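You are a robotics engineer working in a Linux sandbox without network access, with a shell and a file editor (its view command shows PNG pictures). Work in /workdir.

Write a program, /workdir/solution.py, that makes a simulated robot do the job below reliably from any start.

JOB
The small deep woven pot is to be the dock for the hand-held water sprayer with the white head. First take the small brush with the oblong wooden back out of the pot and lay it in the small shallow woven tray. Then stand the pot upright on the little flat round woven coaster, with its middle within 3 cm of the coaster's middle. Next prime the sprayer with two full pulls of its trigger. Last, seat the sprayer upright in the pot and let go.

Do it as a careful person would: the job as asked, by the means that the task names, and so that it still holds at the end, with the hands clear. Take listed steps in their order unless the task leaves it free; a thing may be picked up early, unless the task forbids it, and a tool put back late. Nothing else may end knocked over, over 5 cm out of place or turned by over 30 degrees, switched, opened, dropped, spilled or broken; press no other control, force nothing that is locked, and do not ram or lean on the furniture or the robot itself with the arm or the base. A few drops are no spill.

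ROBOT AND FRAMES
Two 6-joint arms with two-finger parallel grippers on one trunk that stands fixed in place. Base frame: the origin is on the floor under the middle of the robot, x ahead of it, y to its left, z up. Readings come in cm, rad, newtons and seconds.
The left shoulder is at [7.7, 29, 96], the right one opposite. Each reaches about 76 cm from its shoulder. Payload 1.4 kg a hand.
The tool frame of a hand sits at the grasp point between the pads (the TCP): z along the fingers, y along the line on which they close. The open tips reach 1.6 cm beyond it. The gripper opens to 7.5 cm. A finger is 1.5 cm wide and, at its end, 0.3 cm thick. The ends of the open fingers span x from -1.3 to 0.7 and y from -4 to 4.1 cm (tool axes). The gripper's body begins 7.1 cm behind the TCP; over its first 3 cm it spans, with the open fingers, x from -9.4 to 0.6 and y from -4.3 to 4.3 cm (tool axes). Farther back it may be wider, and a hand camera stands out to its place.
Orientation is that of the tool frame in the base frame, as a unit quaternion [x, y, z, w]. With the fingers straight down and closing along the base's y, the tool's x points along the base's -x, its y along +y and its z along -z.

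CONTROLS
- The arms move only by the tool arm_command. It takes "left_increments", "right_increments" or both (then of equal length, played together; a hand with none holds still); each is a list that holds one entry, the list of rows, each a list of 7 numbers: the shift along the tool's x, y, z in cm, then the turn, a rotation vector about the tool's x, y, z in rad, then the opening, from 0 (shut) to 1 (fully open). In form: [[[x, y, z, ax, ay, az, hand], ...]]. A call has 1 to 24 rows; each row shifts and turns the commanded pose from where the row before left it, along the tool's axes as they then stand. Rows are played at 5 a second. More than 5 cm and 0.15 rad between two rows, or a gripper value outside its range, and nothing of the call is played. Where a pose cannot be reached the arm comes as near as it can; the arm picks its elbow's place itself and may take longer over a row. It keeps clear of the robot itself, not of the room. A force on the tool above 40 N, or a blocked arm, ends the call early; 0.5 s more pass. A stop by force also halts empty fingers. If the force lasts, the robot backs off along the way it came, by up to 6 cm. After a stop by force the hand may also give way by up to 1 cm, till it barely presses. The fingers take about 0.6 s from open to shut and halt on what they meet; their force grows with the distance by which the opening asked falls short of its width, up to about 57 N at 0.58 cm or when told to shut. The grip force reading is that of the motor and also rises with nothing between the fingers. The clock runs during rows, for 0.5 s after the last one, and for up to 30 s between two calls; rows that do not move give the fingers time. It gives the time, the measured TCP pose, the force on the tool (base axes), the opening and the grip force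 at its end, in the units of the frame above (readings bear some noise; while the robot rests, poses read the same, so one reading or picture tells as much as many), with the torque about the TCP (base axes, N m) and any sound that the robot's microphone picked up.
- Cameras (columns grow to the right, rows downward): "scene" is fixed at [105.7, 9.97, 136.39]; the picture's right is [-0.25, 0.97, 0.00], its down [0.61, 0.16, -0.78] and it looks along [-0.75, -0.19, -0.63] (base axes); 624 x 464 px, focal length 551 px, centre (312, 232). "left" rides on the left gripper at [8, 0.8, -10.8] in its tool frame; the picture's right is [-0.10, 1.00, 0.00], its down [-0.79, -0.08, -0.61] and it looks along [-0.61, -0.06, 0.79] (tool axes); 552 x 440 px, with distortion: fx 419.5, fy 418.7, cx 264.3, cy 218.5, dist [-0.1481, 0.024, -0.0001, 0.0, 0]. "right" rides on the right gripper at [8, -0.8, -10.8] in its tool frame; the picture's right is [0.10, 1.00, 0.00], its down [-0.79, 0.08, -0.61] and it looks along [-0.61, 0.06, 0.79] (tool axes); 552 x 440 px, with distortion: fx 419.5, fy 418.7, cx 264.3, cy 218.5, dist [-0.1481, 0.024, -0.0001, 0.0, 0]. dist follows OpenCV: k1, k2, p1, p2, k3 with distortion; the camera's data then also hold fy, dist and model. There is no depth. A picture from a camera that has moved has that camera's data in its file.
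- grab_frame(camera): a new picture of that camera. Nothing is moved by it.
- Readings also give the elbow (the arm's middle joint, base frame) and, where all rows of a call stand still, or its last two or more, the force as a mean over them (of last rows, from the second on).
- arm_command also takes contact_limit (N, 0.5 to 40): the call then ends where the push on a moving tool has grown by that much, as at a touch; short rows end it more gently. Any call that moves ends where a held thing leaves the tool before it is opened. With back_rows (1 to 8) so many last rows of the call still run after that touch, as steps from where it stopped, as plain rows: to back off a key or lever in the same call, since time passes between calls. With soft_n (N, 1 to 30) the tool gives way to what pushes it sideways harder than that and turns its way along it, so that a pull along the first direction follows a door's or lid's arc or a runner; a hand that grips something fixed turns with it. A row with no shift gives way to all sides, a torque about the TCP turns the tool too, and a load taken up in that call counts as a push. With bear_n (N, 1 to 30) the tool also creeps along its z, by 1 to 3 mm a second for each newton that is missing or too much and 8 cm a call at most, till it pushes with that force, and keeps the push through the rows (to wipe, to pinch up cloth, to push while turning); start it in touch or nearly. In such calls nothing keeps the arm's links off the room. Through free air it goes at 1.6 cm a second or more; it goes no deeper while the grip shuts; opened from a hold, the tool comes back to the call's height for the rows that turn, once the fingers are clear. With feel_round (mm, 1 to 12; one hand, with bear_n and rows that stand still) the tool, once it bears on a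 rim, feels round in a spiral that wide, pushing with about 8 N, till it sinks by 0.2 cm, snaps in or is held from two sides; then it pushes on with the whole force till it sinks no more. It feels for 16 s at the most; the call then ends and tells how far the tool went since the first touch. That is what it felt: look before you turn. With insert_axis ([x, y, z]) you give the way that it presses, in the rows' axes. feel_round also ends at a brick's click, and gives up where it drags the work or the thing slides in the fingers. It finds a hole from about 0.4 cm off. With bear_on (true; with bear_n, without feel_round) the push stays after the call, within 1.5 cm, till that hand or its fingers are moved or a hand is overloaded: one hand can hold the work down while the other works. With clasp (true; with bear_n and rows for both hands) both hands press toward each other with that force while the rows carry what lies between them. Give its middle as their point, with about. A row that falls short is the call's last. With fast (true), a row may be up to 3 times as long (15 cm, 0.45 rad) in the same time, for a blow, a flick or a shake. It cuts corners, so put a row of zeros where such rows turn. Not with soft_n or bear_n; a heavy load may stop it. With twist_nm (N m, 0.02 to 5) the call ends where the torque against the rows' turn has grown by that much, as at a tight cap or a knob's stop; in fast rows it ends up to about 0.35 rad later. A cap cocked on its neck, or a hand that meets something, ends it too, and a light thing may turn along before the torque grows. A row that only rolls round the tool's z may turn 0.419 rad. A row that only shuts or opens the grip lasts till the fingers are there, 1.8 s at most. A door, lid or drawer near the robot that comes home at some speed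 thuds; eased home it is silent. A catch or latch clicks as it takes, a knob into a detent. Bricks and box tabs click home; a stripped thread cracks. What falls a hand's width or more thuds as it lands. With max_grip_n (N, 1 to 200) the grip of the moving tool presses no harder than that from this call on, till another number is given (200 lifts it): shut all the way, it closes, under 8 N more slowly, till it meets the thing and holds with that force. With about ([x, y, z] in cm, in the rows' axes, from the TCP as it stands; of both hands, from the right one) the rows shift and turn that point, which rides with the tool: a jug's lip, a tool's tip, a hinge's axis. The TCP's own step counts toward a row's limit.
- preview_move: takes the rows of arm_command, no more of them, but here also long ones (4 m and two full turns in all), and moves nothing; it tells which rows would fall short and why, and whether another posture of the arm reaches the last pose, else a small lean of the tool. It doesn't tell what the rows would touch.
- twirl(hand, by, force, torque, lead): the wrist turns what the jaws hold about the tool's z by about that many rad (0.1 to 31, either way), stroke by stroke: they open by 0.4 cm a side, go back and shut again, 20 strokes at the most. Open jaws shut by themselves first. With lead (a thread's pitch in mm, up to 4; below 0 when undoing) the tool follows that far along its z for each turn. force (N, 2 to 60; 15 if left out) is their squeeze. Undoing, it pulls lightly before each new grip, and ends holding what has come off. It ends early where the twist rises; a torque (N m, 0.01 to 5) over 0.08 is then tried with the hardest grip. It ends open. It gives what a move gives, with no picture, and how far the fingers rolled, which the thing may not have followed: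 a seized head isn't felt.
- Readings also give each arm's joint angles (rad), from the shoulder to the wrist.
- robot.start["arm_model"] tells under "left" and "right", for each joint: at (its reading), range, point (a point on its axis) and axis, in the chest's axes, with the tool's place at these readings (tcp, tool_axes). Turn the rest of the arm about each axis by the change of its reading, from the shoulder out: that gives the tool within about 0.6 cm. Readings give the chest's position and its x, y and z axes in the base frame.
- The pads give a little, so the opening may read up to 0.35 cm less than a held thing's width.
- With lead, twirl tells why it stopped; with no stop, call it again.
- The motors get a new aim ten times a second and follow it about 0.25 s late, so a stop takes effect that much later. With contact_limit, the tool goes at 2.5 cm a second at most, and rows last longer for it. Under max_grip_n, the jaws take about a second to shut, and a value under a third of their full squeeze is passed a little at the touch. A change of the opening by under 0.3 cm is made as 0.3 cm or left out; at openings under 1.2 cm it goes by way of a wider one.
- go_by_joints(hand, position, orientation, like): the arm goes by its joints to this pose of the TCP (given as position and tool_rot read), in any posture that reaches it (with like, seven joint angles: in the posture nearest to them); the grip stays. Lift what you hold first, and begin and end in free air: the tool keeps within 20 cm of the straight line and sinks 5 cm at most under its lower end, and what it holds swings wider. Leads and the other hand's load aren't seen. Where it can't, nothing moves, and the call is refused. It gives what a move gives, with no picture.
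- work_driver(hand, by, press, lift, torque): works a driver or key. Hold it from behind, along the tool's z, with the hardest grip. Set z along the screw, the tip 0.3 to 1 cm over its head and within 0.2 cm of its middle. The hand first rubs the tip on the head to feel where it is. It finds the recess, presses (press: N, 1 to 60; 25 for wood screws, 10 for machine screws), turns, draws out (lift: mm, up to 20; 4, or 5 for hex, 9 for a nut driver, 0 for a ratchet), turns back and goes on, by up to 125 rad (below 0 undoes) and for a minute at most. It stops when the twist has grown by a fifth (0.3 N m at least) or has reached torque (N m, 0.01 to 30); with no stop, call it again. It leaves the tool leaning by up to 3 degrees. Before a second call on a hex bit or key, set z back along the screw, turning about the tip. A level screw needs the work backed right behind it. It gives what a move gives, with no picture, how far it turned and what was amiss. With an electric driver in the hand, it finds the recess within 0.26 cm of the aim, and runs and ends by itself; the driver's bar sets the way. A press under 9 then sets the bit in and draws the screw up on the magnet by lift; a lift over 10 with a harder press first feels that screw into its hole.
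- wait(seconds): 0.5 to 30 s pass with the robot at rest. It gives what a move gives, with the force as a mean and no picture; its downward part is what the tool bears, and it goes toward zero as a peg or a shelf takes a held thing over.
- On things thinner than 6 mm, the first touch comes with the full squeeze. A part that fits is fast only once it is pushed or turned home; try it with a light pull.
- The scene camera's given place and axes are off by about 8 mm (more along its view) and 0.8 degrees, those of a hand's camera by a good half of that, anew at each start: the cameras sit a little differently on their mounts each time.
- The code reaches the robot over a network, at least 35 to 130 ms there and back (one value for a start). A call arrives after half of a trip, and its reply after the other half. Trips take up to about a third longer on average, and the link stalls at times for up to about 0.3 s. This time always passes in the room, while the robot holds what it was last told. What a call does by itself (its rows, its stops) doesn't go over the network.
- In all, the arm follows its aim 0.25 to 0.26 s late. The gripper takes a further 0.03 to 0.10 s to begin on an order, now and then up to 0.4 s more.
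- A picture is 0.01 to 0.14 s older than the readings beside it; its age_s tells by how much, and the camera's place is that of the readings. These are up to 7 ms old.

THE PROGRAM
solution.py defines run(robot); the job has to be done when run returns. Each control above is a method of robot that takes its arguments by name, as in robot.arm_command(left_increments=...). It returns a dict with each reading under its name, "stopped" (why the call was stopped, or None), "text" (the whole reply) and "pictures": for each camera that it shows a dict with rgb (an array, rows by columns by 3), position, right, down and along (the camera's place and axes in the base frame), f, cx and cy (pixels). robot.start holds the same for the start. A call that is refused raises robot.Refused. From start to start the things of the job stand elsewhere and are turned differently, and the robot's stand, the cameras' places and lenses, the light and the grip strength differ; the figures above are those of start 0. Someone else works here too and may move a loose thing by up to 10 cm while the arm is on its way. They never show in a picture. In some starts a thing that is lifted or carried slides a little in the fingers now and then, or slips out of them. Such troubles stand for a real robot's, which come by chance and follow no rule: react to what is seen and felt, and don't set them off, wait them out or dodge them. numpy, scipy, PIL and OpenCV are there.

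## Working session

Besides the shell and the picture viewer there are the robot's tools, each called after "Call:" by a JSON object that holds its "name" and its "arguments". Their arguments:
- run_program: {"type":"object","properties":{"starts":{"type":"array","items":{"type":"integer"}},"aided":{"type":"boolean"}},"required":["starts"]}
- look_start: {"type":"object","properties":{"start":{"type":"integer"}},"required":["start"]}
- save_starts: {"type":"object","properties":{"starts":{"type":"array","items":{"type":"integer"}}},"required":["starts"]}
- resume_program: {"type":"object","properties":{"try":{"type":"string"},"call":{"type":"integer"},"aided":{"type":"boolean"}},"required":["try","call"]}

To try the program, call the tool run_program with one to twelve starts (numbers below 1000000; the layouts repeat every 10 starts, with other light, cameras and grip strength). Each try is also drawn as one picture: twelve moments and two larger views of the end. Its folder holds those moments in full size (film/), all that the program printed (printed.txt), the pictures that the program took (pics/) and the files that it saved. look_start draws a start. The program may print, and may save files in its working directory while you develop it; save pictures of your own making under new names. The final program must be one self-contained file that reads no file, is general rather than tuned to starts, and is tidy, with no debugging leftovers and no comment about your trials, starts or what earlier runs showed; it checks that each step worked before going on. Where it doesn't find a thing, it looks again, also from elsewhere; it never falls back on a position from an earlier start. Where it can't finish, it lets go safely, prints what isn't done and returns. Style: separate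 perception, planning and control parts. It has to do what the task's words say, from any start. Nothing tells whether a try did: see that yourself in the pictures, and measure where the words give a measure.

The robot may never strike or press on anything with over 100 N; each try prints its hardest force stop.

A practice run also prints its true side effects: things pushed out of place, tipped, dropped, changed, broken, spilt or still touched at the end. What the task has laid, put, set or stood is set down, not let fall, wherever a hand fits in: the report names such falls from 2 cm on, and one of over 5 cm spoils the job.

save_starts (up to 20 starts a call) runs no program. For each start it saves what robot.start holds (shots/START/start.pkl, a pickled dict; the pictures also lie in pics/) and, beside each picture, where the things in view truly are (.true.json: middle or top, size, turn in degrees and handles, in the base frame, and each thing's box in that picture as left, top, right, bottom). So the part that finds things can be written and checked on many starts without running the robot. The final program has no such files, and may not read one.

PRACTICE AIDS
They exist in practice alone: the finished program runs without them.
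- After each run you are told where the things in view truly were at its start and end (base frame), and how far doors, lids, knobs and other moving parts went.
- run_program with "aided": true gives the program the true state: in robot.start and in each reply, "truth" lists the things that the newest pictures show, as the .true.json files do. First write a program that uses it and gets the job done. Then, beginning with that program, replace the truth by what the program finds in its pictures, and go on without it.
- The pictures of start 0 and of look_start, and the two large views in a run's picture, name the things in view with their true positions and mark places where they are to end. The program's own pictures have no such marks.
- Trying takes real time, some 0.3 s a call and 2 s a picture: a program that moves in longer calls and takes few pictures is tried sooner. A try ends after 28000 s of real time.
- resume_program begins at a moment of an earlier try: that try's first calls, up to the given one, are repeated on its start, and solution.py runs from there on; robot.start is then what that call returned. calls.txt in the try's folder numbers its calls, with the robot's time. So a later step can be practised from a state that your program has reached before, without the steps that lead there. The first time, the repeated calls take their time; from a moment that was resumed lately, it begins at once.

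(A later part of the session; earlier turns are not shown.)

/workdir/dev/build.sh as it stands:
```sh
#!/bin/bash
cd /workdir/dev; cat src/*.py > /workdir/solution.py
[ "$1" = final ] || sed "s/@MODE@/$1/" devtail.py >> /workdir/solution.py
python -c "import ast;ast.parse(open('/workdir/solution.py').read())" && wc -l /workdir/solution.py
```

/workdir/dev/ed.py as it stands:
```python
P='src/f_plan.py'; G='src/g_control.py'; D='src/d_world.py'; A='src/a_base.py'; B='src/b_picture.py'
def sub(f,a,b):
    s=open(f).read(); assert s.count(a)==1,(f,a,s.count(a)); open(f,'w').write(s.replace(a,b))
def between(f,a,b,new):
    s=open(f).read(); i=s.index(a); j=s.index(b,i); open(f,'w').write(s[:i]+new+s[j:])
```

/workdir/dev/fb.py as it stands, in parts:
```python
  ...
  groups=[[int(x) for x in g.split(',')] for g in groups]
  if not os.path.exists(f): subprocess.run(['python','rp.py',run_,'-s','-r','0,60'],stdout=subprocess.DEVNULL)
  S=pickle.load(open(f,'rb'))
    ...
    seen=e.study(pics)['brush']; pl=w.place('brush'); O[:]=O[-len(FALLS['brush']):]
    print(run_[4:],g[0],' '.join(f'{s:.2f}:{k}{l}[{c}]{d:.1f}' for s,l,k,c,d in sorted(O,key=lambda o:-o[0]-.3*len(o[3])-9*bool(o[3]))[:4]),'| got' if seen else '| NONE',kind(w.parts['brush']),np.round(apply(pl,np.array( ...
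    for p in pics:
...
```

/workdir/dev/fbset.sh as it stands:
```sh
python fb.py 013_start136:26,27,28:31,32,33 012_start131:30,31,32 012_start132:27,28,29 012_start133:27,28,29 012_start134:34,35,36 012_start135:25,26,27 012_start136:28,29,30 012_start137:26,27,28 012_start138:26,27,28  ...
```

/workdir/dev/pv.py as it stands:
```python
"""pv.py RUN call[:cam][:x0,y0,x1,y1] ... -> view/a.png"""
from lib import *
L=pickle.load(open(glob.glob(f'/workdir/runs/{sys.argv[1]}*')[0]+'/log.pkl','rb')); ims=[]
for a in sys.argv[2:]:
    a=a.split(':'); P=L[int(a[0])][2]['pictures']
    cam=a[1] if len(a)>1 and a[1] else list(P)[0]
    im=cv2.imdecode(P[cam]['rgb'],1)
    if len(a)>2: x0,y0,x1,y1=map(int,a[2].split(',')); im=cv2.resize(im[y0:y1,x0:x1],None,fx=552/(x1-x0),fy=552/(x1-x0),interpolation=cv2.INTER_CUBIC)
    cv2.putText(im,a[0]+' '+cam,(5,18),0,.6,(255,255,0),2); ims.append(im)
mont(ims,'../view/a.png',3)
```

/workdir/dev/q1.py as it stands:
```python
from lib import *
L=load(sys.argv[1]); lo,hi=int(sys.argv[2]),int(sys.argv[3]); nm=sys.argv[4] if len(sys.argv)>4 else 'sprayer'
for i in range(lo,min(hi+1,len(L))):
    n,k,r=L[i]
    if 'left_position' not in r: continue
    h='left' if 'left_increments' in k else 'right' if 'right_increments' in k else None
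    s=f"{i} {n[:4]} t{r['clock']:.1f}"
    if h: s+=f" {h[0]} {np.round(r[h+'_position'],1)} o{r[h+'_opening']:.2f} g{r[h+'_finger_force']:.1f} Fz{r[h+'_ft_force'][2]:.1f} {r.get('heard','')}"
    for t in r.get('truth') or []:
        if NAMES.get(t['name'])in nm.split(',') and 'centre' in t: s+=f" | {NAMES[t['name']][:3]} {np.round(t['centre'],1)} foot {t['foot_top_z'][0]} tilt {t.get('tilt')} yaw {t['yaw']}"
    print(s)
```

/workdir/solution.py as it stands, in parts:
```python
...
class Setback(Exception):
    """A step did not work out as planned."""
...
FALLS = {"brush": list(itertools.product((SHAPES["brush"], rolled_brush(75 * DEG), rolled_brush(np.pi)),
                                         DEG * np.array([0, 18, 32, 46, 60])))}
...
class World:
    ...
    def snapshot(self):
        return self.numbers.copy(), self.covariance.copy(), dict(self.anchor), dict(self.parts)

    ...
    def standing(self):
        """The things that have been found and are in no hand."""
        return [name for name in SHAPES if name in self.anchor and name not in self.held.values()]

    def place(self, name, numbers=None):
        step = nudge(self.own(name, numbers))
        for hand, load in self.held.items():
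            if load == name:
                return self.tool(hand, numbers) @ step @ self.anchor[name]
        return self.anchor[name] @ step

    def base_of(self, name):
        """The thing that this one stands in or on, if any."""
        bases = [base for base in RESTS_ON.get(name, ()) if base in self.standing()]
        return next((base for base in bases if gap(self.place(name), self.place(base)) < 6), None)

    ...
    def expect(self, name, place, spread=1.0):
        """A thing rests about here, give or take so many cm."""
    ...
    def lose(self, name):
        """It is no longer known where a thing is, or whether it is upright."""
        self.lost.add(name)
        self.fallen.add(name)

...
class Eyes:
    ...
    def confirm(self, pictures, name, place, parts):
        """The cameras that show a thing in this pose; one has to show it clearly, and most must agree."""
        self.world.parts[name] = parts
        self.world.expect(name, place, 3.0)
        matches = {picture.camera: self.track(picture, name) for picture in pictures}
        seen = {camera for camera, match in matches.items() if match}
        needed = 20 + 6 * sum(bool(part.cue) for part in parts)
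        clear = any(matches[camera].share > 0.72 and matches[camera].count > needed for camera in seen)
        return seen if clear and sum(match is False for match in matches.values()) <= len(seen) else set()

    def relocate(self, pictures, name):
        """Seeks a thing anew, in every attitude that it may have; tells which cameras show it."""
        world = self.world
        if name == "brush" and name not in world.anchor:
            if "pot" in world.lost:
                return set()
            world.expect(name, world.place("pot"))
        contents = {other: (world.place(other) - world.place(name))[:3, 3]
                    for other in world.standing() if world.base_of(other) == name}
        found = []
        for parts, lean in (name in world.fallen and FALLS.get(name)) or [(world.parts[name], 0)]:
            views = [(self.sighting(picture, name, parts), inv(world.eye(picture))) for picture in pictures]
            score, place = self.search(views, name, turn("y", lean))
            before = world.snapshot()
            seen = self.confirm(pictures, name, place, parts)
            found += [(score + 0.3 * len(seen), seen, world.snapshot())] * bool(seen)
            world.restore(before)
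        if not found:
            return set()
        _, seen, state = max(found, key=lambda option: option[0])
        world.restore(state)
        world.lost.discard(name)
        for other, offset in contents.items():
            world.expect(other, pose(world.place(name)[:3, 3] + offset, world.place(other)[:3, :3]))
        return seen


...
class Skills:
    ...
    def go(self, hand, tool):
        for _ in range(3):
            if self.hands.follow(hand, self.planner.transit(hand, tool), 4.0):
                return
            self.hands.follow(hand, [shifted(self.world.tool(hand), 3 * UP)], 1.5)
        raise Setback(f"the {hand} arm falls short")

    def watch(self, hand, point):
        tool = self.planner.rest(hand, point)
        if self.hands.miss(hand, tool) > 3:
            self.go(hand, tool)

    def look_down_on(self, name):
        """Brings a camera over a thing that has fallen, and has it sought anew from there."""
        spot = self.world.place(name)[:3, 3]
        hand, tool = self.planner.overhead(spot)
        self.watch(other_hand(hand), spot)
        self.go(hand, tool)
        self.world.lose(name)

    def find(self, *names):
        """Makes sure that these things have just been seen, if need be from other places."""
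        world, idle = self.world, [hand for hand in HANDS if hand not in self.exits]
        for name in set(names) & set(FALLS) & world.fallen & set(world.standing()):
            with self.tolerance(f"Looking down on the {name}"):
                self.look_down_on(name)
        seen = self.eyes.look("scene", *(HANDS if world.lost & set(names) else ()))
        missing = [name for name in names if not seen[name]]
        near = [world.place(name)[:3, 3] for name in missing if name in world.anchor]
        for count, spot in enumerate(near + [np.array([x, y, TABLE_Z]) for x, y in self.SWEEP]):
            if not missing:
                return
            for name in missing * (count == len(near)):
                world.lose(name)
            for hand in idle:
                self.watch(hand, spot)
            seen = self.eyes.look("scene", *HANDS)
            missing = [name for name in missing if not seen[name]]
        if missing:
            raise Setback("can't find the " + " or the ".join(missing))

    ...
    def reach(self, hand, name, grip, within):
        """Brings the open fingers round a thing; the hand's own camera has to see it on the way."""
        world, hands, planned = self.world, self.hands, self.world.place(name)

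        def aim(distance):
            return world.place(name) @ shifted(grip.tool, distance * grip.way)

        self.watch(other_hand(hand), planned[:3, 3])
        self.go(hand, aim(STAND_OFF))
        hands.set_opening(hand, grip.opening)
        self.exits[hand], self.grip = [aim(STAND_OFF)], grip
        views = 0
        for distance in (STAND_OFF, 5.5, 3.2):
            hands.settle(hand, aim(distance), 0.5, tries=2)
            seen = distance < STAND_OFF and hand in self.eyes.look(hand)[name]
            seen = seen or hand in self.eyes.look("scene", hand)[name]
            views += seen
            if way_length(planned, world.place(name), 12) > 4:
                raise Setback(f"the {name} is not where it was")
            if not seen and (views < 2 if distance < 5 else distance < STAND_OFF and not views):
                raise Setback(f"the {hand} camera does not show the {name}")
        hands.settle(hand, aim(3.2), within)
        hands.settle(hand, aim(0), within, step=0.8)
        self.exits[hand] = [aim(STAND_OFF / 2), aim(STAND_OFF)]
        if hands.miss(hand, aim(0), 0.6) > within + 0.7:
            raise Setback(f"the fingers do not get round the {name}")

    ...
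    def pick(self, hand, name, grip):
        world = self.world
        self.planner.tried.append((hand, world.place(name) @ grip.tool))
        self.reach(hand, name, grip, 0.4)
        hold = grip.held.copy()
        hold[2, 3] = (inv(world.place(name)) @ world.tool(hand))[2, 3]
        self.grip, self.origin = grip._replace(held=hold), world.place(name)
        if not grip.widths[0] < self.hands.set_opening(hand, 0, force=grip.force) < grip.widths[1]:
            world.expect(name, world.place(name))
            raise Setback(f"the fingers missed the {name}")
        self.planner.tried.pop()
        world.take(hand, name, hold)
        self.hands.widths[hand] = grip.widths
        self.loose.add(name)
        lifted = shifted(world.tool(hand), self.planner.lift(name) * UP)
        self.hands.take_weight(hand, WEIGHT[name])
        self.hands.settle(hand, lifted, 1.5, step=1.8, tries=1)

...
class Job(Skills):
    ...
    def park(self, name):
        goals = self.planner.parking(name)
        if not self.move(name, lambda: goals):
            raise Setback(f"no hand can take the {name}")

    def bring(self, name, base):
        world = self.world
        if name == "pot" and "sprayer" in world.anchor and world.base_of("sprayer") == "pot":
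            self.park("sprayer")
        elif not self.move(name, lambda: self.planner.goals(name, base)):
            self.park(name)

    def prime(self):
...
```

```bash
cd /workdir/dev; python sl.py 014 2>&1 | tail -12; python pr.py 014 2>&1 | tail -12 | cut -c1-250; python q1.py 014_start142 106 152 sprayer 2>&1 | tail -40 | cut -c1-130
```

```text
014_start141 16 brush dt 3.0 dz 8.2 o 3.5>0.0 f41 foot 74.5>72.4 tilt 0 LEFT | 143 sprayer INJ dt 8.9 dz 12.4 o 3.6>1.9 f0 foot 80.8>72.0 tilt 0  | 164 sprayer dt 4.1 dz 11.7 o 3.6>0.9 f0 foot 74.0>72.0 tilt 0 LEFT
014_start142 
014_start143 
014_start144 19 brush dt 7.8 dz 6.1 o 3.5>0.0 f39 foot 80.6>72.1 tilt 81 LEFT | 199 sprayer INJ dt 2.0 dz 3.6 o 3.6>2.2 f22 foot 72.0>72.0 tilt 0 
014_start145 105 sprayer INJ dt 2.6 dz 3.2 o 3.6>2.1 f22 foot 72.0>72.0 tilt 0 
014_start146 
014_start147 110 sprayer INJ dt 6.9 dz 13.1 o 3.6>2.5 f0 foot 79.9>72.0 tilt 0 
014_start148 109 sprayer INJ dt 3.6 dz 12.0 o 3.6>2.5 f0 foot 73.7>72.0 tilt 1  | 130 sprayer dt 3.6 dz 9.8 o 3.6>1.2 f0 foot 74.1>72.0 tilt 0 LEFT
014_start149 
014_start150 
014_start141 r o5.3(+0.2,-0.1 t1 y-1) o7.5(+0.2,+0.0 t0 y+0) o7.5(+0.2,+0.0 t0 y+0) o5.3(+0.5,+0.0 t0 y+0) o7.5(+0.3,+0.1 t0 y+0) o7.5(+0.3,+0.1 t0 y+0) || grip 138 az-11 o3.65 (+0.0,+0.0 t0 y+0) grip 144 az-18 o0.0 (+0.0,+0.0 t0 y+0) grip 162 az-11 
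014_start142 r o5.3(+0.2,-0.1 t0 y-1) o7.5(+0.2,+0.0 t0 y+0) o7.5(+0.2,+0.0 t0 y+0) o5.3(+0.3,+0.0 t0 y-1) o7.5(+0.3,+0.0 t0 y-1) o7.5(+0.3,+0.0 t0 y-1) || grip 104 az-10 o3.61 (+0.0,-0.1 t1 y+0) grip 111 az25 o0.0 (+0.4,-0.5 t0 y+1) grip 129 az20 o3
014_start143 r o5.3(+0.2,-0.1 t1 y-1) o7.5(+0.2,+0.0 t0 y+1) o7.5(+0.2,+0.0 t0 y+1) o5.3(+0.3,+0.0 t0 y-1) o7.5(+0.3,+0.1 t0 y+1) o7.5(+0.3,+0.1 t0 y+1) || grip 109 az-13 o3.65 (+0.0,-0.2 t1 y+0) grip 111 az-12 o2.2 (+0.4,-0.3 t0 y-12) grip 132 az-10
014_start144 r o5.3(+0.2,-0.1 t1 y-1) o7.5(+0.3,+0.0 t0 y+0) o7.5(+0.3,+0.0 t0 y+0) o5.4(+0.6,+0.0 t0 y-1) o7.5(+0.6,+0.0 t0 y+0) o7.5(+0.6,+0.0 t0 y+0) || grip 198 az-10 o3.63 (+0.0,+0.0 t0 y+0) grip 200 az-1 o2.15 (+0.0,+0.0 t0 y+0) grip 221 az-10 
014_start145 l o5.3(+0.3,+0.0 t1 y+0) o7.5(+0.4,+0.0 t0 y+0) o7.5(+0.5,+0.0 t0 y-1) o5.3(+0.9,+0.0 t2 y-1) o7.5(+0.2,+0.0 t0 y-2) o7.5(+0.2,+0.0 t0 y-2) || grip 104 az-32 o3.58 (+0.0,+0.0 t0 y+0) grip 106 az-3 o2.15 (+0.0,+0.0 t0 y+0) grip 127 az-8 o
014_start146 l o5.3(+0.3,+0.0 t0 y-1) o7.5(+0.4,+0.0 t0 y-1) o7.5(+0.4,+0.0 t0 y-1) o5.3(+1.0,+0.0 t1 y-1) o7.5(+1.2,+0.1 t0 y-1) o7.5(+1.2,+0.1 t0 y-1) || grip 108 az-20 o3.62 (+0.0,+0.0 t0 y+0) grip 120 az-10 o2.21 (-0.2,+0.3 t1 y-12) grip 165 az-1
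014_start147 l o5.3(+0.3,+0.0 t1 y-1) o7.5(+0.4,+0.1 t0 y+0) o7.5(+0.5,+0.1 t0 y+0) o5.4(+1.0,+0.1 t1 y-1) o7.5(+1.1,+0.2 t1 y+1) o7.5(+1.2,+0.2 t0 y+1) || grip 106 az-32 o3.6 (+0.0,+0.0 t0 y+0) grip 111 az-51 o0.0 (+0.0,+0.0 t0 y+0) grip 129 az-31 o
014_start148 l o5.4(+0.2,+0.0 t1 y-1) o7.5(+0.3,+0.2 t0 y-1) o7.5(+0.3,+0.2 t0 y-1) o5.4(+0.6,+0.3 t1 y+1) o7.5(+0.5,+0.3 t0 y+1) o7.5(+0.5,+0.3 t0 y+1) || grip 107 az-19 o3.61 (-0.1,-0.1 t1 y+0) grip 110 az-22 o0.0 (+0.0,-0.1 t0 y+0) grip 128 az-20 
014_start149 l o5.3(+0.5,+0.0 t1 y-1) o7.5(+0.5,+0.1 t0 y+1) o7.5(+0.5,+0.1 t0 y+1) o5.4(+1.0,+0.1 t1 y+0) o7.5(+0.6,+0.1 t0 y+1) o7.5(+0.6,+0.1 t0 y+1) || grip 106 az-32 o3.58 (+0.0,+0.0 t0 y+0) grip 110 az-6 o0.0 (+0.1,+0.1 t0 y+0) grip 128 az3 o3.
014_start150 r o5.3(+0.3,-0.1 t0 y-1) o7.5(+0.2,+0.0 t0 y+1) o7.5(+0.2,+0.0 t0 y+1) o5.4(+0.5,+0.0 t0 y+0) o7.5(+0.4,+0.1 t0 y+0) o7.5(+0.4,+0.1 t0 y+0) || grip 104 az-8 o3.66 (+0.0,+0.0 t0 y+0) grip 108 az-14 o0.0 (+0.0,+0.0 t0 y+0) grip 126 az-9 o3
106 arm_ t147.8 r [59.3  5.3 96.1] o3.61 g21.6 Fz-5.7  | spr [59.7  4.6 87.1] foot 79.2 tilt 2 yaw -91.0
107 arm_ t149.5 r [61.1  1.4 97.5] o3.61 g20.9 Fz-6.0  | spr [61.4  0.8 88.5] foot 80.6 tilt 2 yaw -97.0
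108 arm_ t151.1 r [63.7 -3.9 97.5] o3.61 g21.4 Fz-2.9  | spr [64.1 -4.3 88.6] foot 80.7 tilt 1 yaw -105.0
109 arm_ t152.7 r [65.9 -8.9 97.7] o3.61 g21.3 Fz-5.4  | spr [66.4 -9.1 88.7] foot 80.8 tilt 1 yaw -114.0
110 arm_ t154.0 r [ 68.  -12.8  99.1] o4.12 g0.0 Fz-2.0  | spr [ 66.6 -12.2  80.8] foot 72.7 tilt 4 yaw -156.0
111 arm_ t157.8 r [ 68.1 -12.8  99.4] o0.00 g29.8 Fz-2.0  | spr [ 67.2 -12.2  80.6] foot 72.8 tilt 0 yaw -155.0
112 arm_ t159.6 r [ 68.1 -12.9  99.5] o6.49 g0.1 Fz-2.0  | spr [ 67.2 -12.2  80.6] foot 72.8 tilt 0 yaw -155.0
113 arm_ t161.0 r [ 66.9 -14.1 100.4] o6.49 g0.1 Fz-1.4  | spr [ 67.2 -12.2  80.6] foot 72.8 tilt 0 yaw -155.0
114 arm_ t162.3 r [ 65.1 -16.4  99.3] o6.49 g0.1 Fz-0.8  | spr [ 67.2 -12.2  80.6] foot 72.8 tilt 0 yaw -155.0
115 arm_ t163.5 r [ 63.4 -18.3  98.7] o6.49 g0.0 Fz-3.1  | spr [ 67.2 -12.2  80.6] foot 72.8 tilt 0 yaw -155.0
116 arm_ t164.5 r [ 62.3 -19.7  98.9] o6.49 g0.1 Fz-3.9  | spr [ 67.2 -12.2  80.6] foot 72.8 tilt 0 yaw -155.0
120 arm_ t169.2 r [ 60.3 -18.8  89.6] o6.49 g0.0 Fz2.3  | spr [ 67.2 -12.2  80.6] foot 72.8 tilt 0 yaw -155.0
121 arm_ t170.2 r [ 60.3 -18.8  89.6] o6.49 g0.1 Fz2.5  | spr [ 67.2 -12.2  80.6] foot 72.8 tilt 0 yaw -155.0
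124 arm_ t173.2 r [ 62.6 -15.9  89.6] o6.49 g0.2 Fz3.8  | spr [ 67.2 -12.2  80.6] foot 72.8 tilt 0 yaw -155.0
126 arm_ t175.2 r [ 64.  -14.2  89.4] o6.49 g0.0 Fz2.3  | spr [ 67.2 -12.2  80.6] foot 72.8 tilt 0 yaw -155.0
128 arm_ t177.8 r [ 66.3 -12.   89.5] o6.49 g0.1 Fz3.2  | spr [ 67.2 -12.2  80.6] foot 72.8 tilt 0 yaw -155.0
129 arm_ t180.2 r [ 66.3 -12.   89.2] o3.65 g22.8 Fz1.8  | spr [ 67.2 -12.2  80.6] foot 72.8 tilt 0 yaw -155.0
130 arm_ t182.0 r [ 66.3 -12.   91.8] o3.65 g22.9 Fz-6.1  | spr [ 67.2 -12.2  82.8] foot 75.0 tilt 0 yaw -155.0
131 arm_ t183.6 r [ 66. -12.  97.] o3.65 g22.6 Fz-6.8  | spr [ 66.8 -12.2  88. ] foot 80.1 tilt 1 yaw -155.0
132 arm_ t185.2 r [ 66.5 -12.4  97.4] o3.65 g23.1 Fz-2.6  | spr [ 67.3 -12.3  88.6] foot 80.8 tilt 1 yaw -156.0
133 arm_ t186.8 r [ 67.2 -13.   97. ] o3.65 g22.7 Fz-1.3  | spr [ 68.1 -12.8  88.2] foot 80.3 tilt 1 yaw -155.0
134 arm_ t187.6 r [ 67.4 -13.   97. ] o3.65 g22.8 Fz-1.8  | spr [ 68.3 -12.8  88.2] foot 80.3 tilt 1 yaw -155.0
138 arm_ t190.8 r [ 67.  -13.1  96.4] o3.65 g23.1 Fz-5.1  | spr [ 67.9 -13.1  87.4] foot 79.5 tilt 2 yaw -157.0
139 arm_ t193.2 r [ 67.2 -13.1  90.8] o3.65 g22.7 Fz0.8  | spr [ 68.3 -13.1  82. ] foot 74.1 tilt 1 yaw -157.0
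140 arm_ t194.3 r [ 67.4 -13.1  89.8] o3.65 g22.7 Fz2.3  | spr [ 68.4 -12.9  81.1] foot 73.1 tilt 2 yaw -157.0
141 arm_ t195.3 r [ 67.5 -13.1  89.4] o3.65 g23.1 Fz2.4  | spr [ 68.6 -12.9  80.7] foot 72.7 tilt 2 yaw -157.0
142 arm_ t196.2 r [ 67.6 -13.   89.4] o3.65 g23.0 Fz4.1  | spr [ 68.8 -12.9  80.7] foot 72.7 tilt 2 yaw -157.0
143 arm_ t197.4 r [ 67.6 -13.   89.4] o3.65 g23.5 Fz-0.5  | spr [ 68.8 -12.9  80.7] foot 72.7 tilt 2 yaw -157.0
144 arm_ t199.0 r [ 67.6 -13.   89.4] o6.47 g0.0 Fz-0.3  | spr [ 68.9 -12.6  80.6] foot 72.8 tilt 0 yaw -157.0
145 arm_ t200.4 r [ 66.3 -14.4  89.5] o6.47 g0.0 Fz-3.2  | spr [ 68.9 -12.6  80.6] foot 72.8 tilt 0 yaw -157.0
146 arm_ t201.6 r [ 64.4 -16.2  89. ] o6.47 g0.1 Fz-5.8  | spr [ 68.9 -12.6  80.6] foot 72.8 tilt 0 yaw -157.0
147 arm_ t202.7 r [ 62.6 -18.2  88.9] o6.47 g0.1 Fz-3.1  | spr [ 68.9 -12.6  80.6] foot 72.8 tilt 0 yaw -157.0
148 arm_ t203.7 r [ 61.4 -19.4  89. ] o6.47 g0.0 Fz-2.2  | spr [ 68.9 -12.6  80.6] foot 72.8 tilt 0 yaw -157.0
151 arm_ t209.7 r [ 53.6 -31.9  95.6] o6.47 g0.0 Fz-1.0  | spr [ 68.9 -12.6  80.6] foot 72.8 tilt 0 yaw -157.0
152 arm_ t212.9 r [ 31.6 -34.6  97.3] o6.47 g0.1 Fz0.9  | spr [ 68.9 -12.6  80.6] foot 72.8 tilt 0 yaw -157.0
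```

```bash
cd /workdir/dev; python rp.py 014_start144 -v -r 14,85 2>&1 | grep -v "watch/go\|release/leave\|let_go/leave" | sed 's/tra [^,]*, //g; s/coa [^,]*, //g; s/spr [^,|]*, //g; s/tra([^)]*)//; s/coa([^)]*)//; s/spr([^)]*)//' | cut -c1-300 | tail -60; python q1.py 014_start144 14 85 brush 2>&1 | awk '{k=$NF $(NF-2) $(NF-4); if(k!=p)print; p=k}' | tail
```

```text
 14 r pick/set_opening n2 at[ 47.  -10.1  74.4] m[ 0. -0.  0.] 0d o3.51 F[3 0 3]   
 15 r pick/take_weight n4 at[ 46.9 -10.2  76.5] m[-0.8 -0.4 -1.7] 2d o3.51 F[ 5  2 -4]   
 16 r pick/settle n4 at[47.  -9.9 82.6] m[-0.   0.3  0.2] 0d o3.51 F[ 5  1 -3]   
 17 r move/put n5 at[ 45.5 -13.8  82.6] m[0.1 0.3 0.4] 1d o3.51 F[ 8  3 -2]   
 18 r move/put n5 at[ 43.3 -18.6  82.6] m[-0.1 -0.  -0. ] 0d o3.51 F[ 5  1 -2]   
 19 r move/put n5 at[ 41.9 -22.4  80.5] m[0.4 0.  0.9] 2d o0.00 F[-1  1  2] stopped in row 5 (right hand): the held thing left the tool; the commanded pose is now the measured one  
Trying to lay the brush in the tray: the brush has slipped
 20 r leave/set_opening n4 at[ 41.9 -22.3  80.6] m[0.  0.1 0. ] 0d o5.99 F[0 0 0]   
 25 r look_down_on/go n12 at[ 40.5 -23.2  85. ] m[ 0.3 -0.1  0.8] 2d o5.99 F[-6 -3  0]   
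     26s: pot 58/0.97, bru 57/0.95, bru XX 14/0.23, bru XX 0/0.00, bru XX 0/0.00, bru XX 10/0.17, bru 34/1.00, bru XX 0/0.00, bru XX 0/0.00, bru XX 0/0.00, bru XX 52/0.88, bru XX 0/0.00, bru XX 16/0.43, bru 46/0.87, bru 31/0.89, bru 24/0.73 27l: pot XX 31/0.60, bru XX 27/0.56, bru XX 14/0.29, bru 20
 29 r reach/go n18 at[ 50.9 -22.7  83.3] m[-0.1  0.3  0.1] 0d o5.99 F[-12  -3   1]   
 30 r reach/go n4 at[ 53.9 -23.7  83. ] m[ 0.  -0.1 -0. ] 0d o5.99 F[-13  -2  -1]   
 31 r reach/set_opening n2 at[ 53.9 -23.7  83.1] m[0.1 0.  0.1] 0d o5.99 F[-7 -1  0]   
     32s: pot 58/0.97, bru 32/1.00, spr 132/0.96 33r: bru 44/1.00 ||  pot(0.4,-0.1)  bru(0.4,-0.1,-2d,t-77) 
 34 r reach/settle n3 at[ 54.6 -24.2  79.8] m[-0.3 -0.3 -0.1] 1d o5.99 F[-9 -2  1]   
     35r: bru XX 0/0.00 ||
     36s: pot 52/1.00, bru XX 0/0.00, bru 36/0.60, bru 56/0.93, bru 55/0.92, bru XX 26/0.43, bru XX 0/0.00, bru 34/0.97, bru XX 34/0.58, bru XX 35/0.58, bru XX 34/0.57, bru 35/0.60, bru XX 0/0.00, bru XX 9/0.26, bru XX 0/0.00, bru 24/0.71, bru 26/0.74 37r: bru XX 0/0.00, bru XX 14/0.50, bru XX 10/0.
Trying to lay the brush in the tray: the brush is not where it was
 40 r look_down_on/go n18 at[ 51.3 -20.7  83. ] m[ 0.1 -0.1  0.3] 1d o5.99 F[8 2 0]   
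 41 r look_down_on/go n2 at[ 51.5 -20.8  83.1] m[0. 0. 0.] 0d o5.99 F[ 7  2 -1]   
     42s: pot 59/0.98, bru 36/0.60, bru 36/0.60, bru XX 12/0.20, bru XX 11/0.18, bru XX 9/0.20, bru XX 32/0.54, bru 34/1.00, bru XX 17/0.49, bru XX 11/0.31, bru XX 12/0.20, bru XX 0/0.00, bru XX 9/0.26, bru XX 9/0.26, bru XX 0/0.00, bru XX 9/0.29 43l: pot 31/0.61, bru XX 15/0.42, bru XX 14/0.36, bru
 45 r reach/go n16 at[ 55.9 -21.3  83.4] m[0.2 0.3 0.9] 1d o5.99 F[5 0 2]   
 46 r reach/set_opening n2 at[ 55.9 -21.4  83.4] m[ 0. -0. -0.] 0d o5.99 F[-1  1  2]   
     47s: pot 59/0.98, bru 37/0.62, bru XX 23/0.53 ||  pot(0.5,-0.2)  bru(-0.6,-0.3,1d,t-90) 
 49 r reach/settle n4 at[ 56.3 -21.   79.5] m[ 0.2 -0.3  0.3] 0d o5.99 F[-3 -2  3]   
     50r: pot 30/0.77, bru XX 25/0.42 || pot(0.5,-0.3) 
     51s: pot 58/0.97, bru XX 30/0.58, bru XX 28/0.54, bru 34/0.67, bru 48/0.92, bru XX 0/0.00, bru XX 14/0.23, bru 26/0.96, bru XX 25/0.48, bru XX 26/0.49, bru XX 15/0.43, bru XX 8/0.24, bru XX 0/0.00, bru XX 0/0.00, bru XX 9/0.26, bru 22/0.92, bru 23/0.88 52r: pot 28/0.72, bru XX 25/0.42, bru XX 2
Trying to lay the brush in the tray: the brush is not where it was
 55 r look_down_on/go n18 at[ 51.4 -19.1  89.7] m[ 0.  -0.1  0.4] 1d o5.99 F[5 0 0]   
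 56 r look_down_on/go n9 at[ 52.1 -17.5  82.7] m[0.5 0.1 1.1] 2d o5.99 F[ 3 -1  2]   
     57s: pot 52/0.98, bru 36/0.60, bru 36/0.60, bru XX 28/0.47, bru XX 0/0.00, bru XX 10/0.22, bru 34/1.00, bru 34/0.97, bru 34/0.97, bru XX 12/0.43, bru XX 0/0.00, bru XX 0/0.00, bru XX 10/0.27, bru XX 9/0.26, bru 25/0.74, bru XX 14/0.45 58l: pot 32/0.63, bru XX 14/0.37, bru XX 14/0.36, bru XX 17/
 60 r reach/go n10 at[ 55.2 -18.7  82.8] m[-0.4 -0.1 -1.4] 1d o5.99 F[8 2 0]   
 61 r reach/set_opening n2 at[ 55.2 -18.7  83. ] m[ 0.  -0.   0.2] 0d o5.99 F[-3 -1 -1]   
     62s: pot 57/0.98, bru 37/0.62, spr 132/0.96 63r: bru XX 18/0.38 ||  pot(0.5,-0.3)  bru(-0.6,-0.3,1d,t-90) 
 64 r reach/settle n4 at[ 56.1 -18.9  79.8] m[0.3 0.5 1.2] 1d o5.99 F[3 2 1]   
     65r: bru XX 28/0.47 || 
     66s: pot 46/0.96, bru XX 29/0.56, bru XX 30/0.56, bru 45/0.88, bru XX 17/0.42, bru XX 9/0.15, bru XX 0/0.00, bru 28/0.97, bru XX 17/0.36, bru XX 23/0.47, bru XX 16/0.34, bru XX 14/0.24, bru XX 0/0.00, bru XX 14/0.38, bru 21/0.64, bru 22/0.73, bru 22/0.69 67r: bru XX 24/0.40, bru XX 28/0.47, bru
Trying to lay the brush in the tray: the brush is not where it was
 70 r look_down_on/go n18 at[ 52.3 -21.7  85.5] m[0.  0.3 1.3] 2d o5.99 F[1 1 2]   
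 71 r look_down_on/go n7 at[ 53.8 -24.1  82.6] m[ 0.1 -0.2 -0. ] 0d o5.99 F[-4  0  1]   
     72s: pot 59/0.98, bru 36/0.60, bru 36/0.60, bru XX 28/0.47, bru XX 0/0.00, bru XX 0/0.00, bru 34/0.97, bru XX 32/0.54, bru XX 19/0.54, bru XX 13/0.37, bru XX 19/0.56, bru XX 0/0.00, bru XX 9/0.26, bru XX 9/0.26, bru 25/0.74, bru 25/0.71 73l: pot 33/0.65, bru XX 14/0.40, bru XX 15/0.38, bru 18/0
 75 r reach/go n12 at[ 56.8 -22.3  83. ] m[-0.   0.  -0.3] 0d o5.99 F[5 0 1]   
 76 r reach/set_opening n2 at[ 56.8 -22.3  82.9] m[ 0.  -0.1 -0.1] 0d o5.99 F[-2  0  1]   
     77s: pot 59/0.98, bru 37/0.62, bru XX 23/0.52 ||  pot(0.4,-0.4)  bru(-0.5,-0.3,1d,t-90) 
 79 r reach/settle n4 at[ 56.4 -21.5  79.5] m[ 0.  -0.2  0.3] 0d o5.99 F[-4  0  1]   
     80r: pot 33/0.77, bru XX 23/0.38 || pot(0.4,-0.4) 
     81s: pot 59/0.98, bru 45/0.88, bru XX 23/0.38 ||  pot(0.5,-0.4)  bru(-0.7,-0.3,-0d,t-90) 
Trying to lay the brush in the tray: the right camera does not show the brush
14 arm_ t24.1 r [ 47.  -10.1  74.4] o3.51 g50.5 Fz2.8  | bru [ 47.  -10.2  74.1] foot 72.4 tilt 0 yaw -90.0
15 arm_ t25.4 r [ 46.9 -10.2  76.5] o3.51 g50.5 Fz-4.4  | bru [ 46.7 -10.3  76.1] foot 74.3 tilt 1 yaw -90.0
16 arm_ t26.8 r [47.  -9.9 82.6] o3.51 g51.0 Fz-2.6  | bru [46.9 -9.9 82.1] foot 80.4 tilt 0 yaw -90.0
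17 arm_ t28.5 r [ 45.5 -13.8  82.6] o3.51 g50.5 Fz-1.9  | bru [ 45.3 -13.7  82.3] foot 80.5 tilt 0 yaw -101.0
18 arm_ t30.1 r [ 43.3 -18.6  82.6] o3.51 g50.8 Fz-2.1  | bru [ 43.1 -18.5  82.3] foot 80.6 tilt 0 yaw -115.0
19 arm_ t31.9 r [ 41.9 -22.4  80.5] o0.00 g38.6 Fz2.1  | bru [ 53.2 -25.2  74.8] foot 72.1 tilt 81 yaw -97.0
20 arm_ t33.6 r [ 41.9 -22.3  80.6] o5.99 g0.0 Fz0.3  | bru [ 54.6 -24.9  73.7] foot 71.6 tilt 77 yaw -87.0
34 arm_ t57.5 r [ 54.6 -24.2  79.8] o5.99 g0.0 Fz1.0  | bru [ 57.5 -19.6  73.8] foot 71.9 tilt 88 yaw -79.0
38 arm_ t66.1 r [ 54.4 -23.8  82.4] o5.99 g0.0 Fz-1.8  | bru [ 57.5 -19.6  73.8] foot 72.0 tilt 90 yaw -79.0
```

```bash
cd /workdir/dev; sed -i "s/'-r','0,60'/'-r','0,100'/" fb.py; python fb.py 014_start144:42,43,44:57,58,59:72,73,74:66,67 2>&1 | tail -5; cp ../view/a.png ../view/b.png; python pv.py 014_start144 42 44 57 59 2>&1 | tail -3
```

```text
                                                                     ~~~~^^^^^^^
  File "/workdir/dev/fb.py", line 6, in kind
    def kind(p): return 'usb'[[q is p for q in KIND].index(True)]
                              ~~~~~~~~~~~~~~~~~~~~~~~~~~~~^^^^^^
ValueError: True is not in list
```

View /workdir/view/b.png

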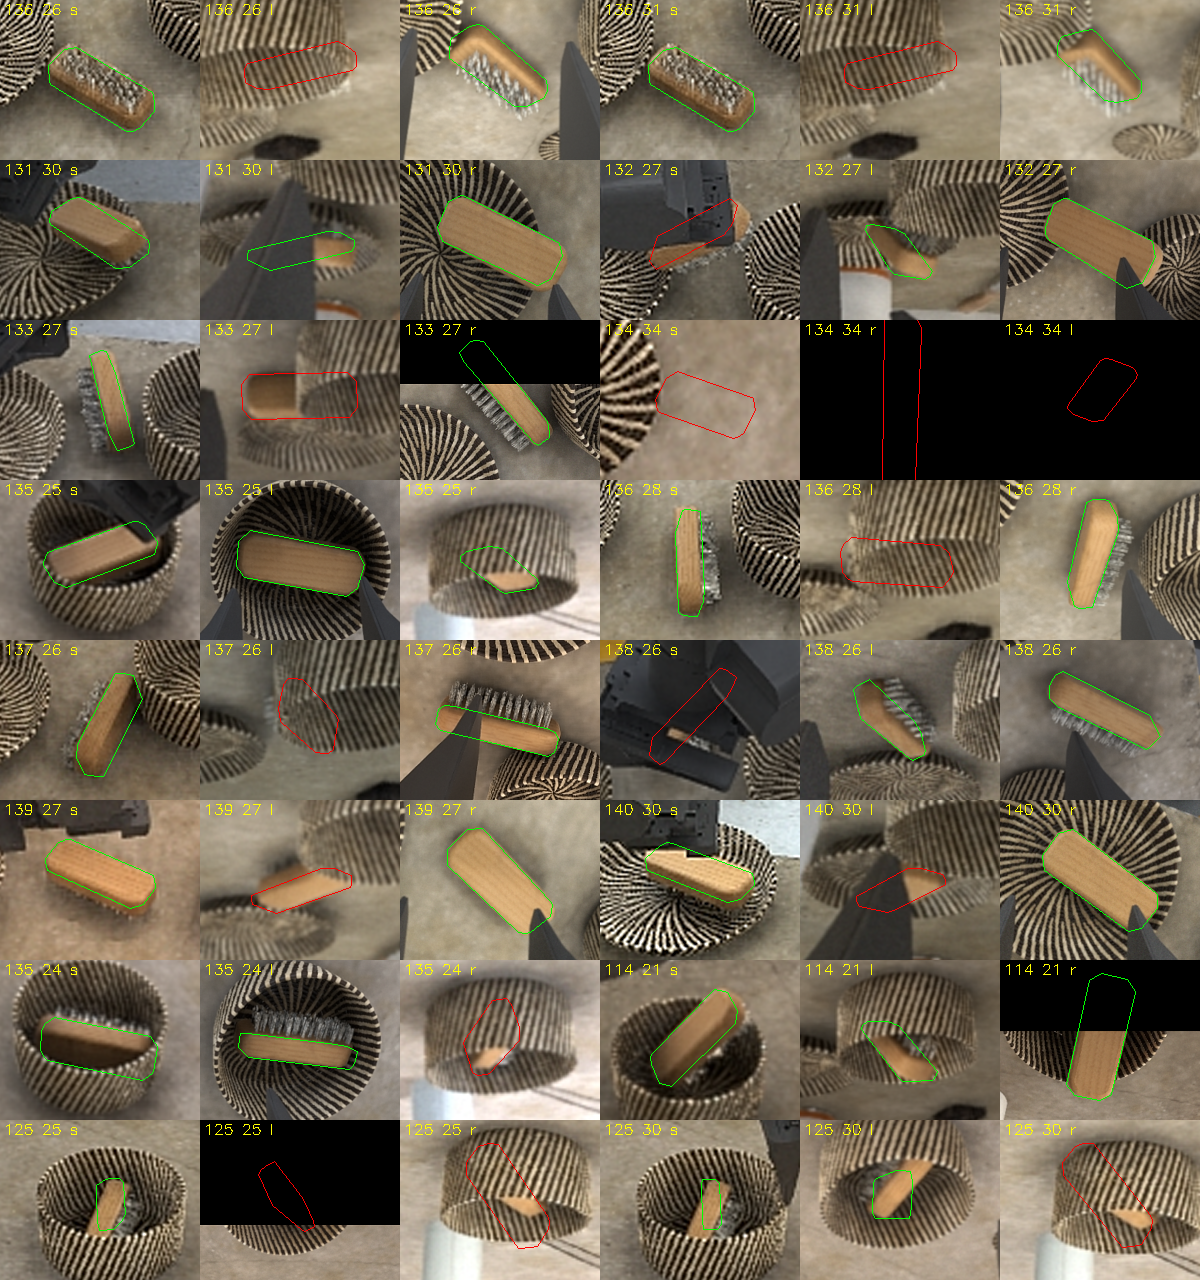

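View /workdir/view/a.png

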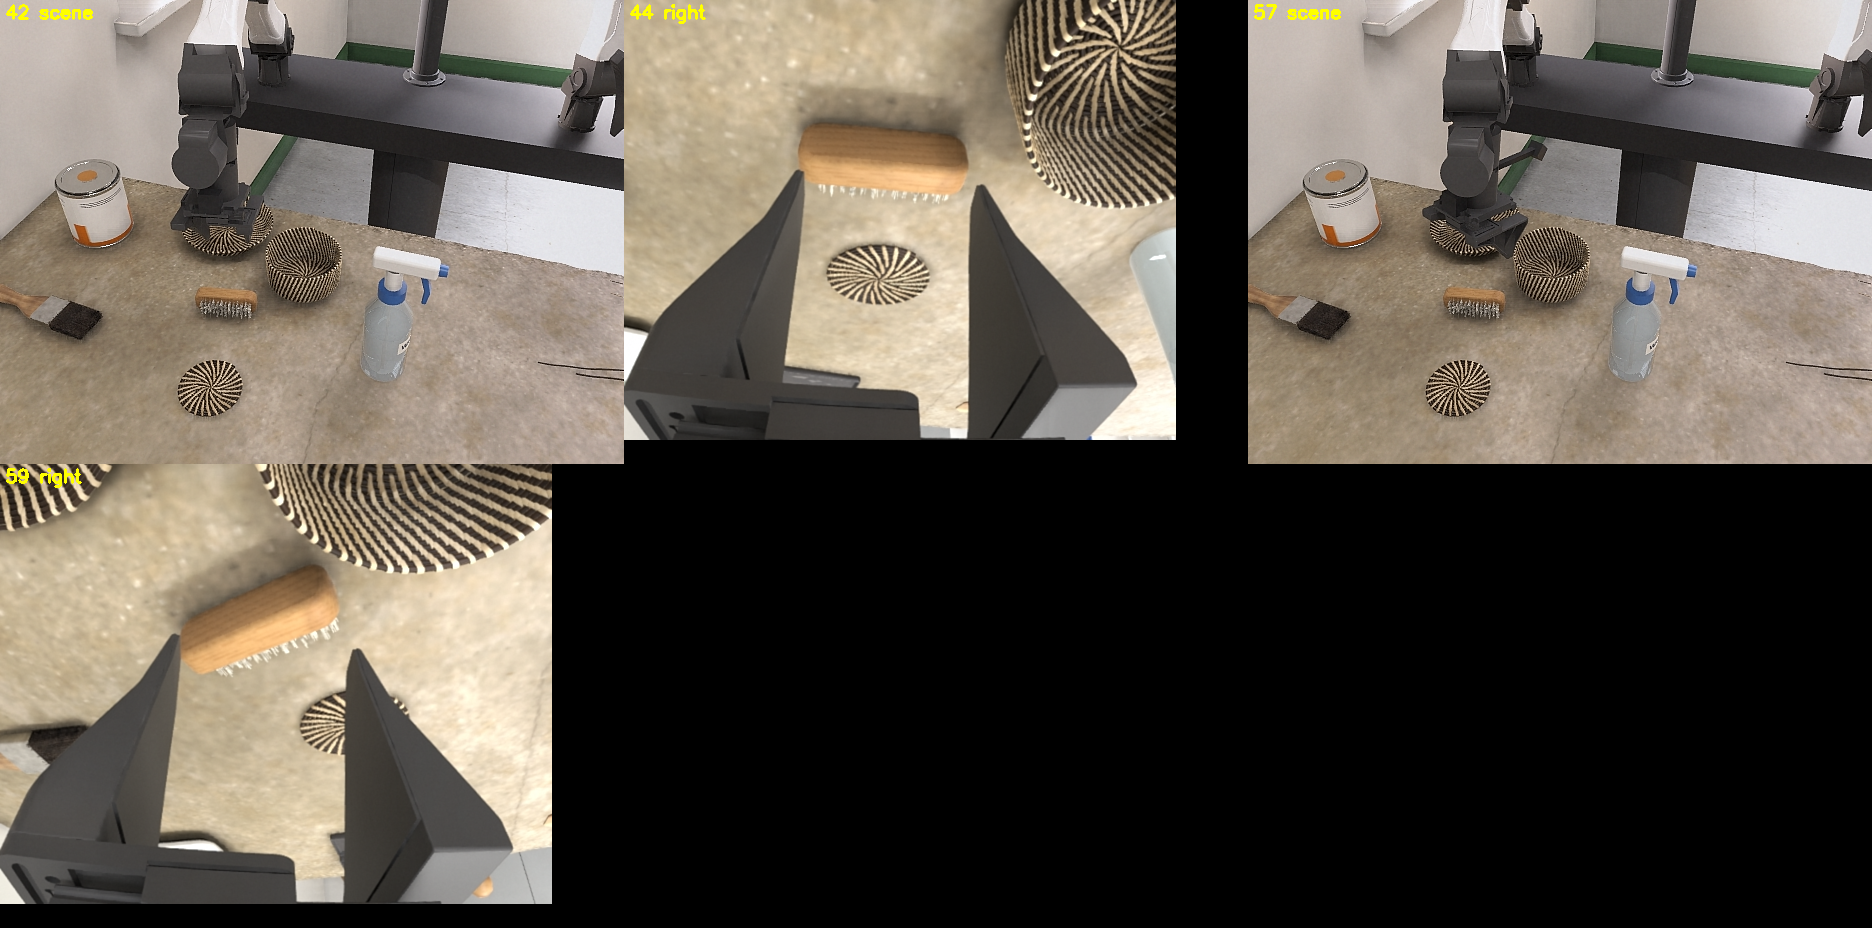

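```bash
cd /workdir/dev; sed -i "s/def kind(p): return 'usb'\[\[q is p for q in KIND\].index(True)\]/def kind(p): return 'usb?'[([q is p for q in KIND]+[True]).index(True)]/" fb.py; python fb.py 014_start144:42,43,44:57,58,59:72,73,74:66,67 2>&1 | tail -5
```

```text
start144 42 1.71:s0[rs]0.3 1.65:u0[rs]1.1 1.24:u18[rs]1.5 0.97:s18[rs]2.0 | got s [ 0.3 -0.1 -0.1] yaw 2 lean 0 true tilt 90 7.7s
start144 57 1.80:u0[rs]0.6 1.67:s0[rs]0.4 1.39:u18[rs]1.4 1.20:s18[rs]0.8 | got u [-0.6 -0.3 -0.1] yaw 1 lean 0 true tilt 90 7.2s
start144 72 1.79:u0[rs]0.7 1.71:s0[rs]0.3 1.23:u18[rs]1.6 0.95:u32[lr]2.9 | got u [-0.5 -0.2 -0.1] yaw 1 lean 0 true tilt 90 7.2s
start144 66 1.34:s0[rs]0.5 0.77:s18[r]3.0 0.76:s32[r]3.2 0.61:u60[r]5.6 | got s [ 0.3 -0.2 -0.1] yaw 0 lean 0 true tilt 90 7.1s
```

View /workdir/view/a.png

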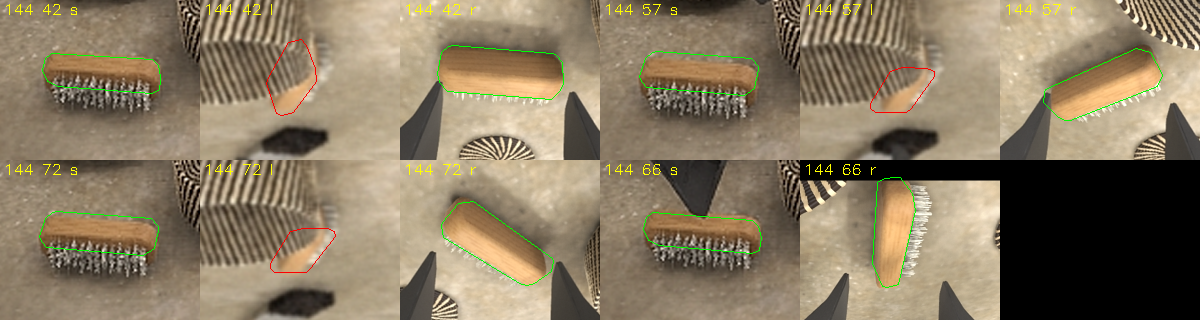

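```bash
cd /workdir/dev; python - <<'E' 2>&1 | tail
from ed import *
sub(D,'''        """The cameras that show a thing in this pose; one has to show it clearly, and most must agree."""''','''        """The matches of the cameras that show a thing so; one has to be clear, and most must agree."""''')
sub(D,'''        seen = {camera for camera, match in matches.items() if match}
        needed = 20 + 6 * sum(bool(part.cue) for part in parts)
        clear = any(matches[camera].share > 0.72 and matches[camera].count > needed for camera in seen)
        return seen if clear and sum(match is False for match in matches.values()) <= len(seen) else set()
''','''        seen = {camera: match for camera, match in matches.items() if match}
        needed = 20 + 6 * sum(bool(part.cue) for part in parts)
        clear = any(match.share > 0.72 and match.count > needed for match in seen.values())
        return seen if clear and sum(match is False for match in matches.values()) <= len(seen) else {}
''')
sub(D,'''            found += [(score + 0.3 * len(seen), seen, world.snapshot())] * bool(seen)
''','''            if seen:
                found.append((score + sum(match.share - 0.55 for match in seen.values()), set(seen), world.snapshot()))
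''')
sub(G,'''        """Brings a camera over a thing that has fallen, and has it sought anew from there."""''','''        """Brings a camera over the spot where a thing has fallen."""''')
sub(G,'''        self.go(hand, tool)
        self.world.lose(name)
''','''        self.go(hand, tool)
''')
sub(G,"set(names) & set(FALLS) & world.fallen & set(world.standing())","set(names) & set(FALLS) & world.lost & set(world.standing())")
sub(G,'''                raise Setback(f"the {hand} camera does not show the {name}")''','''                world.lose(name)
                raise Setback(f"the {hand} camera does not show the {name}")''')
sub(G,'''            world.expect(name, world.place(name))
            raise Setback(f"the fingers missed''','''            world.lose(name)
            raise Setback(f"the fingers missed''')
sub(G,'''            raise Setback(f"no hand can take the {name}")''','''            self.world.lose(name)
            raise Setback(f"no hand can take the {name}")''')
E
sed -i 's/-o\[0\]-.3\*len(o\[3\])-9/-o[0]-.3*len(o[3])-9/' fb.py; python fb.py 014_start144:42,43,44:57,58,59:72,73,74:66,67 2>&1 | tail -5 | cut -d'|' -f2;  sh fbset.sh | cut -d'|' -f2
./build.sh sprayer; cd ..; python - <<'E'
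s=open('solution.py').read()
a='''            self.park("sprayer")
        elif not self.move'''
assert a in s
s=s.replace(a,'''            self.park("sprayer")
        elif name in self.loose and world.base_of(name) == base:
            self.park(name)
        elif not self.move''')
open('solution.py','w').write(s)
E
```

```text
 got s [ 0.3 -0.1 -0.1] yaw 2 lean 0 true tilt 90 7.0s
 got s [ 0.3 -0.2 -0.1] yaw 2 lean 0 true tilt 90 6.8s
 got s [ 0.3 -0.  -0.1] yaw 0 lean 0 true tilt 90 6.7s
 got s [ 0.3 -0.2 -0.1] yaw 0 lean 0 true tilt 90 6.3s
 got b [-0.1 -0.3  0. ] yaw -1 lean 0 true tilt 180 6.8s
 got b [-0.2 -0.3  0. ] yaw -1 lean 0 true tilt 180 6.3s
 got b [0.7 0.  0.8] yaw 1 lean 21 true tilt 16 5.5s
 got u [-0.7  0.2 -0.2] yaw 1 lean 42 true tilt 38 6.3s
 got s [-0.7  0.  -0.1] yaw -0 lean 0 true tilt 90 6.7s
 NONE u [  5.2 -17.3 -85.1] yaw -2 lean 158 true tilt 3 7.8s
 got u [ 0.3 -0.2 -0. ] yaw 1 lean 0 true tilt 0 7.0s
 got s [-0.3 -0.  -0.1] yaw -0 lean 0 true tilt 90 6.9s
 got s [-0.1  0.3 -0.1] yaw -1 lean 0 true tilt 90 7.2s
 got s [-0.2 -0.1 -0.1] yaw 0 lean 0 true tilt 90 6.7s
 got u [0.1 0.2 0. ] yaw -1 lean 0 true tilt 0 6.9s
 got u [ 0.4  0.2 -0. ] yaw 1 lean 0 true tilt 0 6.4s
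 got s [ 0.7  0.2 -0.1] yaw 1 lean 0 true tilt 90 6.8s
 got u [0.2 0.4 0. ] yaw 0 lean 51 true tilt 49 7.1s
 got b [0.7 2.6 2.8] yaw 81 lean 66 true tilt 78 7.1s
 got b [ 1.7 -0.3  1. ] yaw 66 lean 59 true tilt 78 7.0s
1545 /workdir/solution.py
```

Call:
{"name": "run_program", "arguments": {"starts": [142], "aided": true}}

```text
start 142: the program ran to its end; ended at 631 s after 549 calls; force stops 0; side effects: sprayer tipped; sprayer was dropped, not set down; picture: runs/015_start142/film.png
truly, at the start (base frame, cm): small bristle brush middle [47.0, -11.8, 74.1], turned -90.0 degrees; small woven tray middle [45.0, -32.4, 73.1], turned 90.0 degrees; woven pot middle [47.0, -11.8, 75.0], turned -90.0 degrees; woven coaster middle [67.9, -13.2, 72.2], turned -130.0 degrees; trigger of the sprayer middle [60.0, 8.1, 89.1], turned to -0.0 degrees (shut 0.0, open 20.0); water sprayer middle [60.0, 4.2, 79.8], turned -90.0 degrees; woven pot top [47.0, -11.8, 72.3], turned -90.0 degrees; whole vine middle [45.1, 51.3, 72.4]; lid middle [46.0, -49.0, 83.9], turned -90.0 degrees; whole vine middle [46.2, 52.0, 72.4]; spray head of the water sprayer middle [60.0, 5.9, 83.1], turned -90.0 degrees; peeled vine middle [30.6, 57.5, 72.1]; short piece of vine middle [34.2, 60.3, 72.1]; wood varnish tin middle [46.0, -49.0, 77.8], turned -90.0 degrees
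truly, at the end (base frame, cm): small bristle brush middle [45.1, -32.2, 74.1], turned -140.0 degrees; small woven tray middle [45.0, -32.4, 73.1], turned 90.0 degrees; woven pot middle [68.6, -13.4, 75.3], turned -97.0 degrees; woven coaster middle [67.9, -13.2, 72.2], turned -130.0 degrees; trigger of the sprayer middle [41.9, -3.6, 73.6], turned to -0.0 degrees (shut 0.0, open 20.0); water sprayer middle [51.8, -3.5, 75.2], turned -68.0 degrees; woven pot top [68.6, -13.4, 72.7], turned -97.0 degrees; lid middle [46.0, -49.0, 83.9], turned -90.0 degrees; wood varnish tin middle [46.0, -49.0, 77.8], turned -90.0 degrees; whole vine middle [45.1, 51.3, 72.4]; whole vine middle [46.2, 52.0, 72.4]; peeled vine middle [30.6, 57.5, 72.1]; spray head of the water sprayer middle [48.2, -3.3, 74.5], turned -68.0 degrees; whole vine middle [46.2, 60.9, 72.4]; whole vine middle [36.3, 66.3, 72.4]; paint brush middle [66.0, -49.8, 72.8], turned 85.0 degrees
truly, parts that move: trigger of the sprayer turns from 0 (shut) to 20 (open) degrees: -0 at the start, -0 to 20 on the way, -0 at the end; kitchen scale tare button slides from 0 (shut) to 2 (open) mm: -0 at the start, -0 to -0 on the way, -0 at the end
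Trying to seat the sprayer in the pot: the sprayer has slipped
[made sprayer slip at call 132 ]
Trying to seat the sprayer in the pot: the sprayer has slipped
Trying to seat the sprayer in the pot: can't find the sprayer
Trying to seat the sprayer in the pot: can't find the sprayer
Trying to seat the sprayer in the pot: can't find the sprayer
Trying to seat the sprayer in the pot: can't find the sprayer
Trying to seat the sprayer in the pot: can't find the sprayer
Trying to seat the sprayer in the pot: the right camera does not show the sprayer
Trying to seat the sprayer in the pot: can't find the sprayer
Trying to seat the sprayer in the pot: can't find the sprayer
Trying to seat the sprayer in the pot: can't find the sprayer
Trying to seat the sprayer in the pot: can't find the sprayer
Trying to seat the sprayer in the pot: can't find the sprayer
Trying to seat the sprayer in the pot: can't find the sprayer
Trying to seat the sprayer in the pot: can't find the sprayer
Not done: seat the sprayer in the pot; check the result
```

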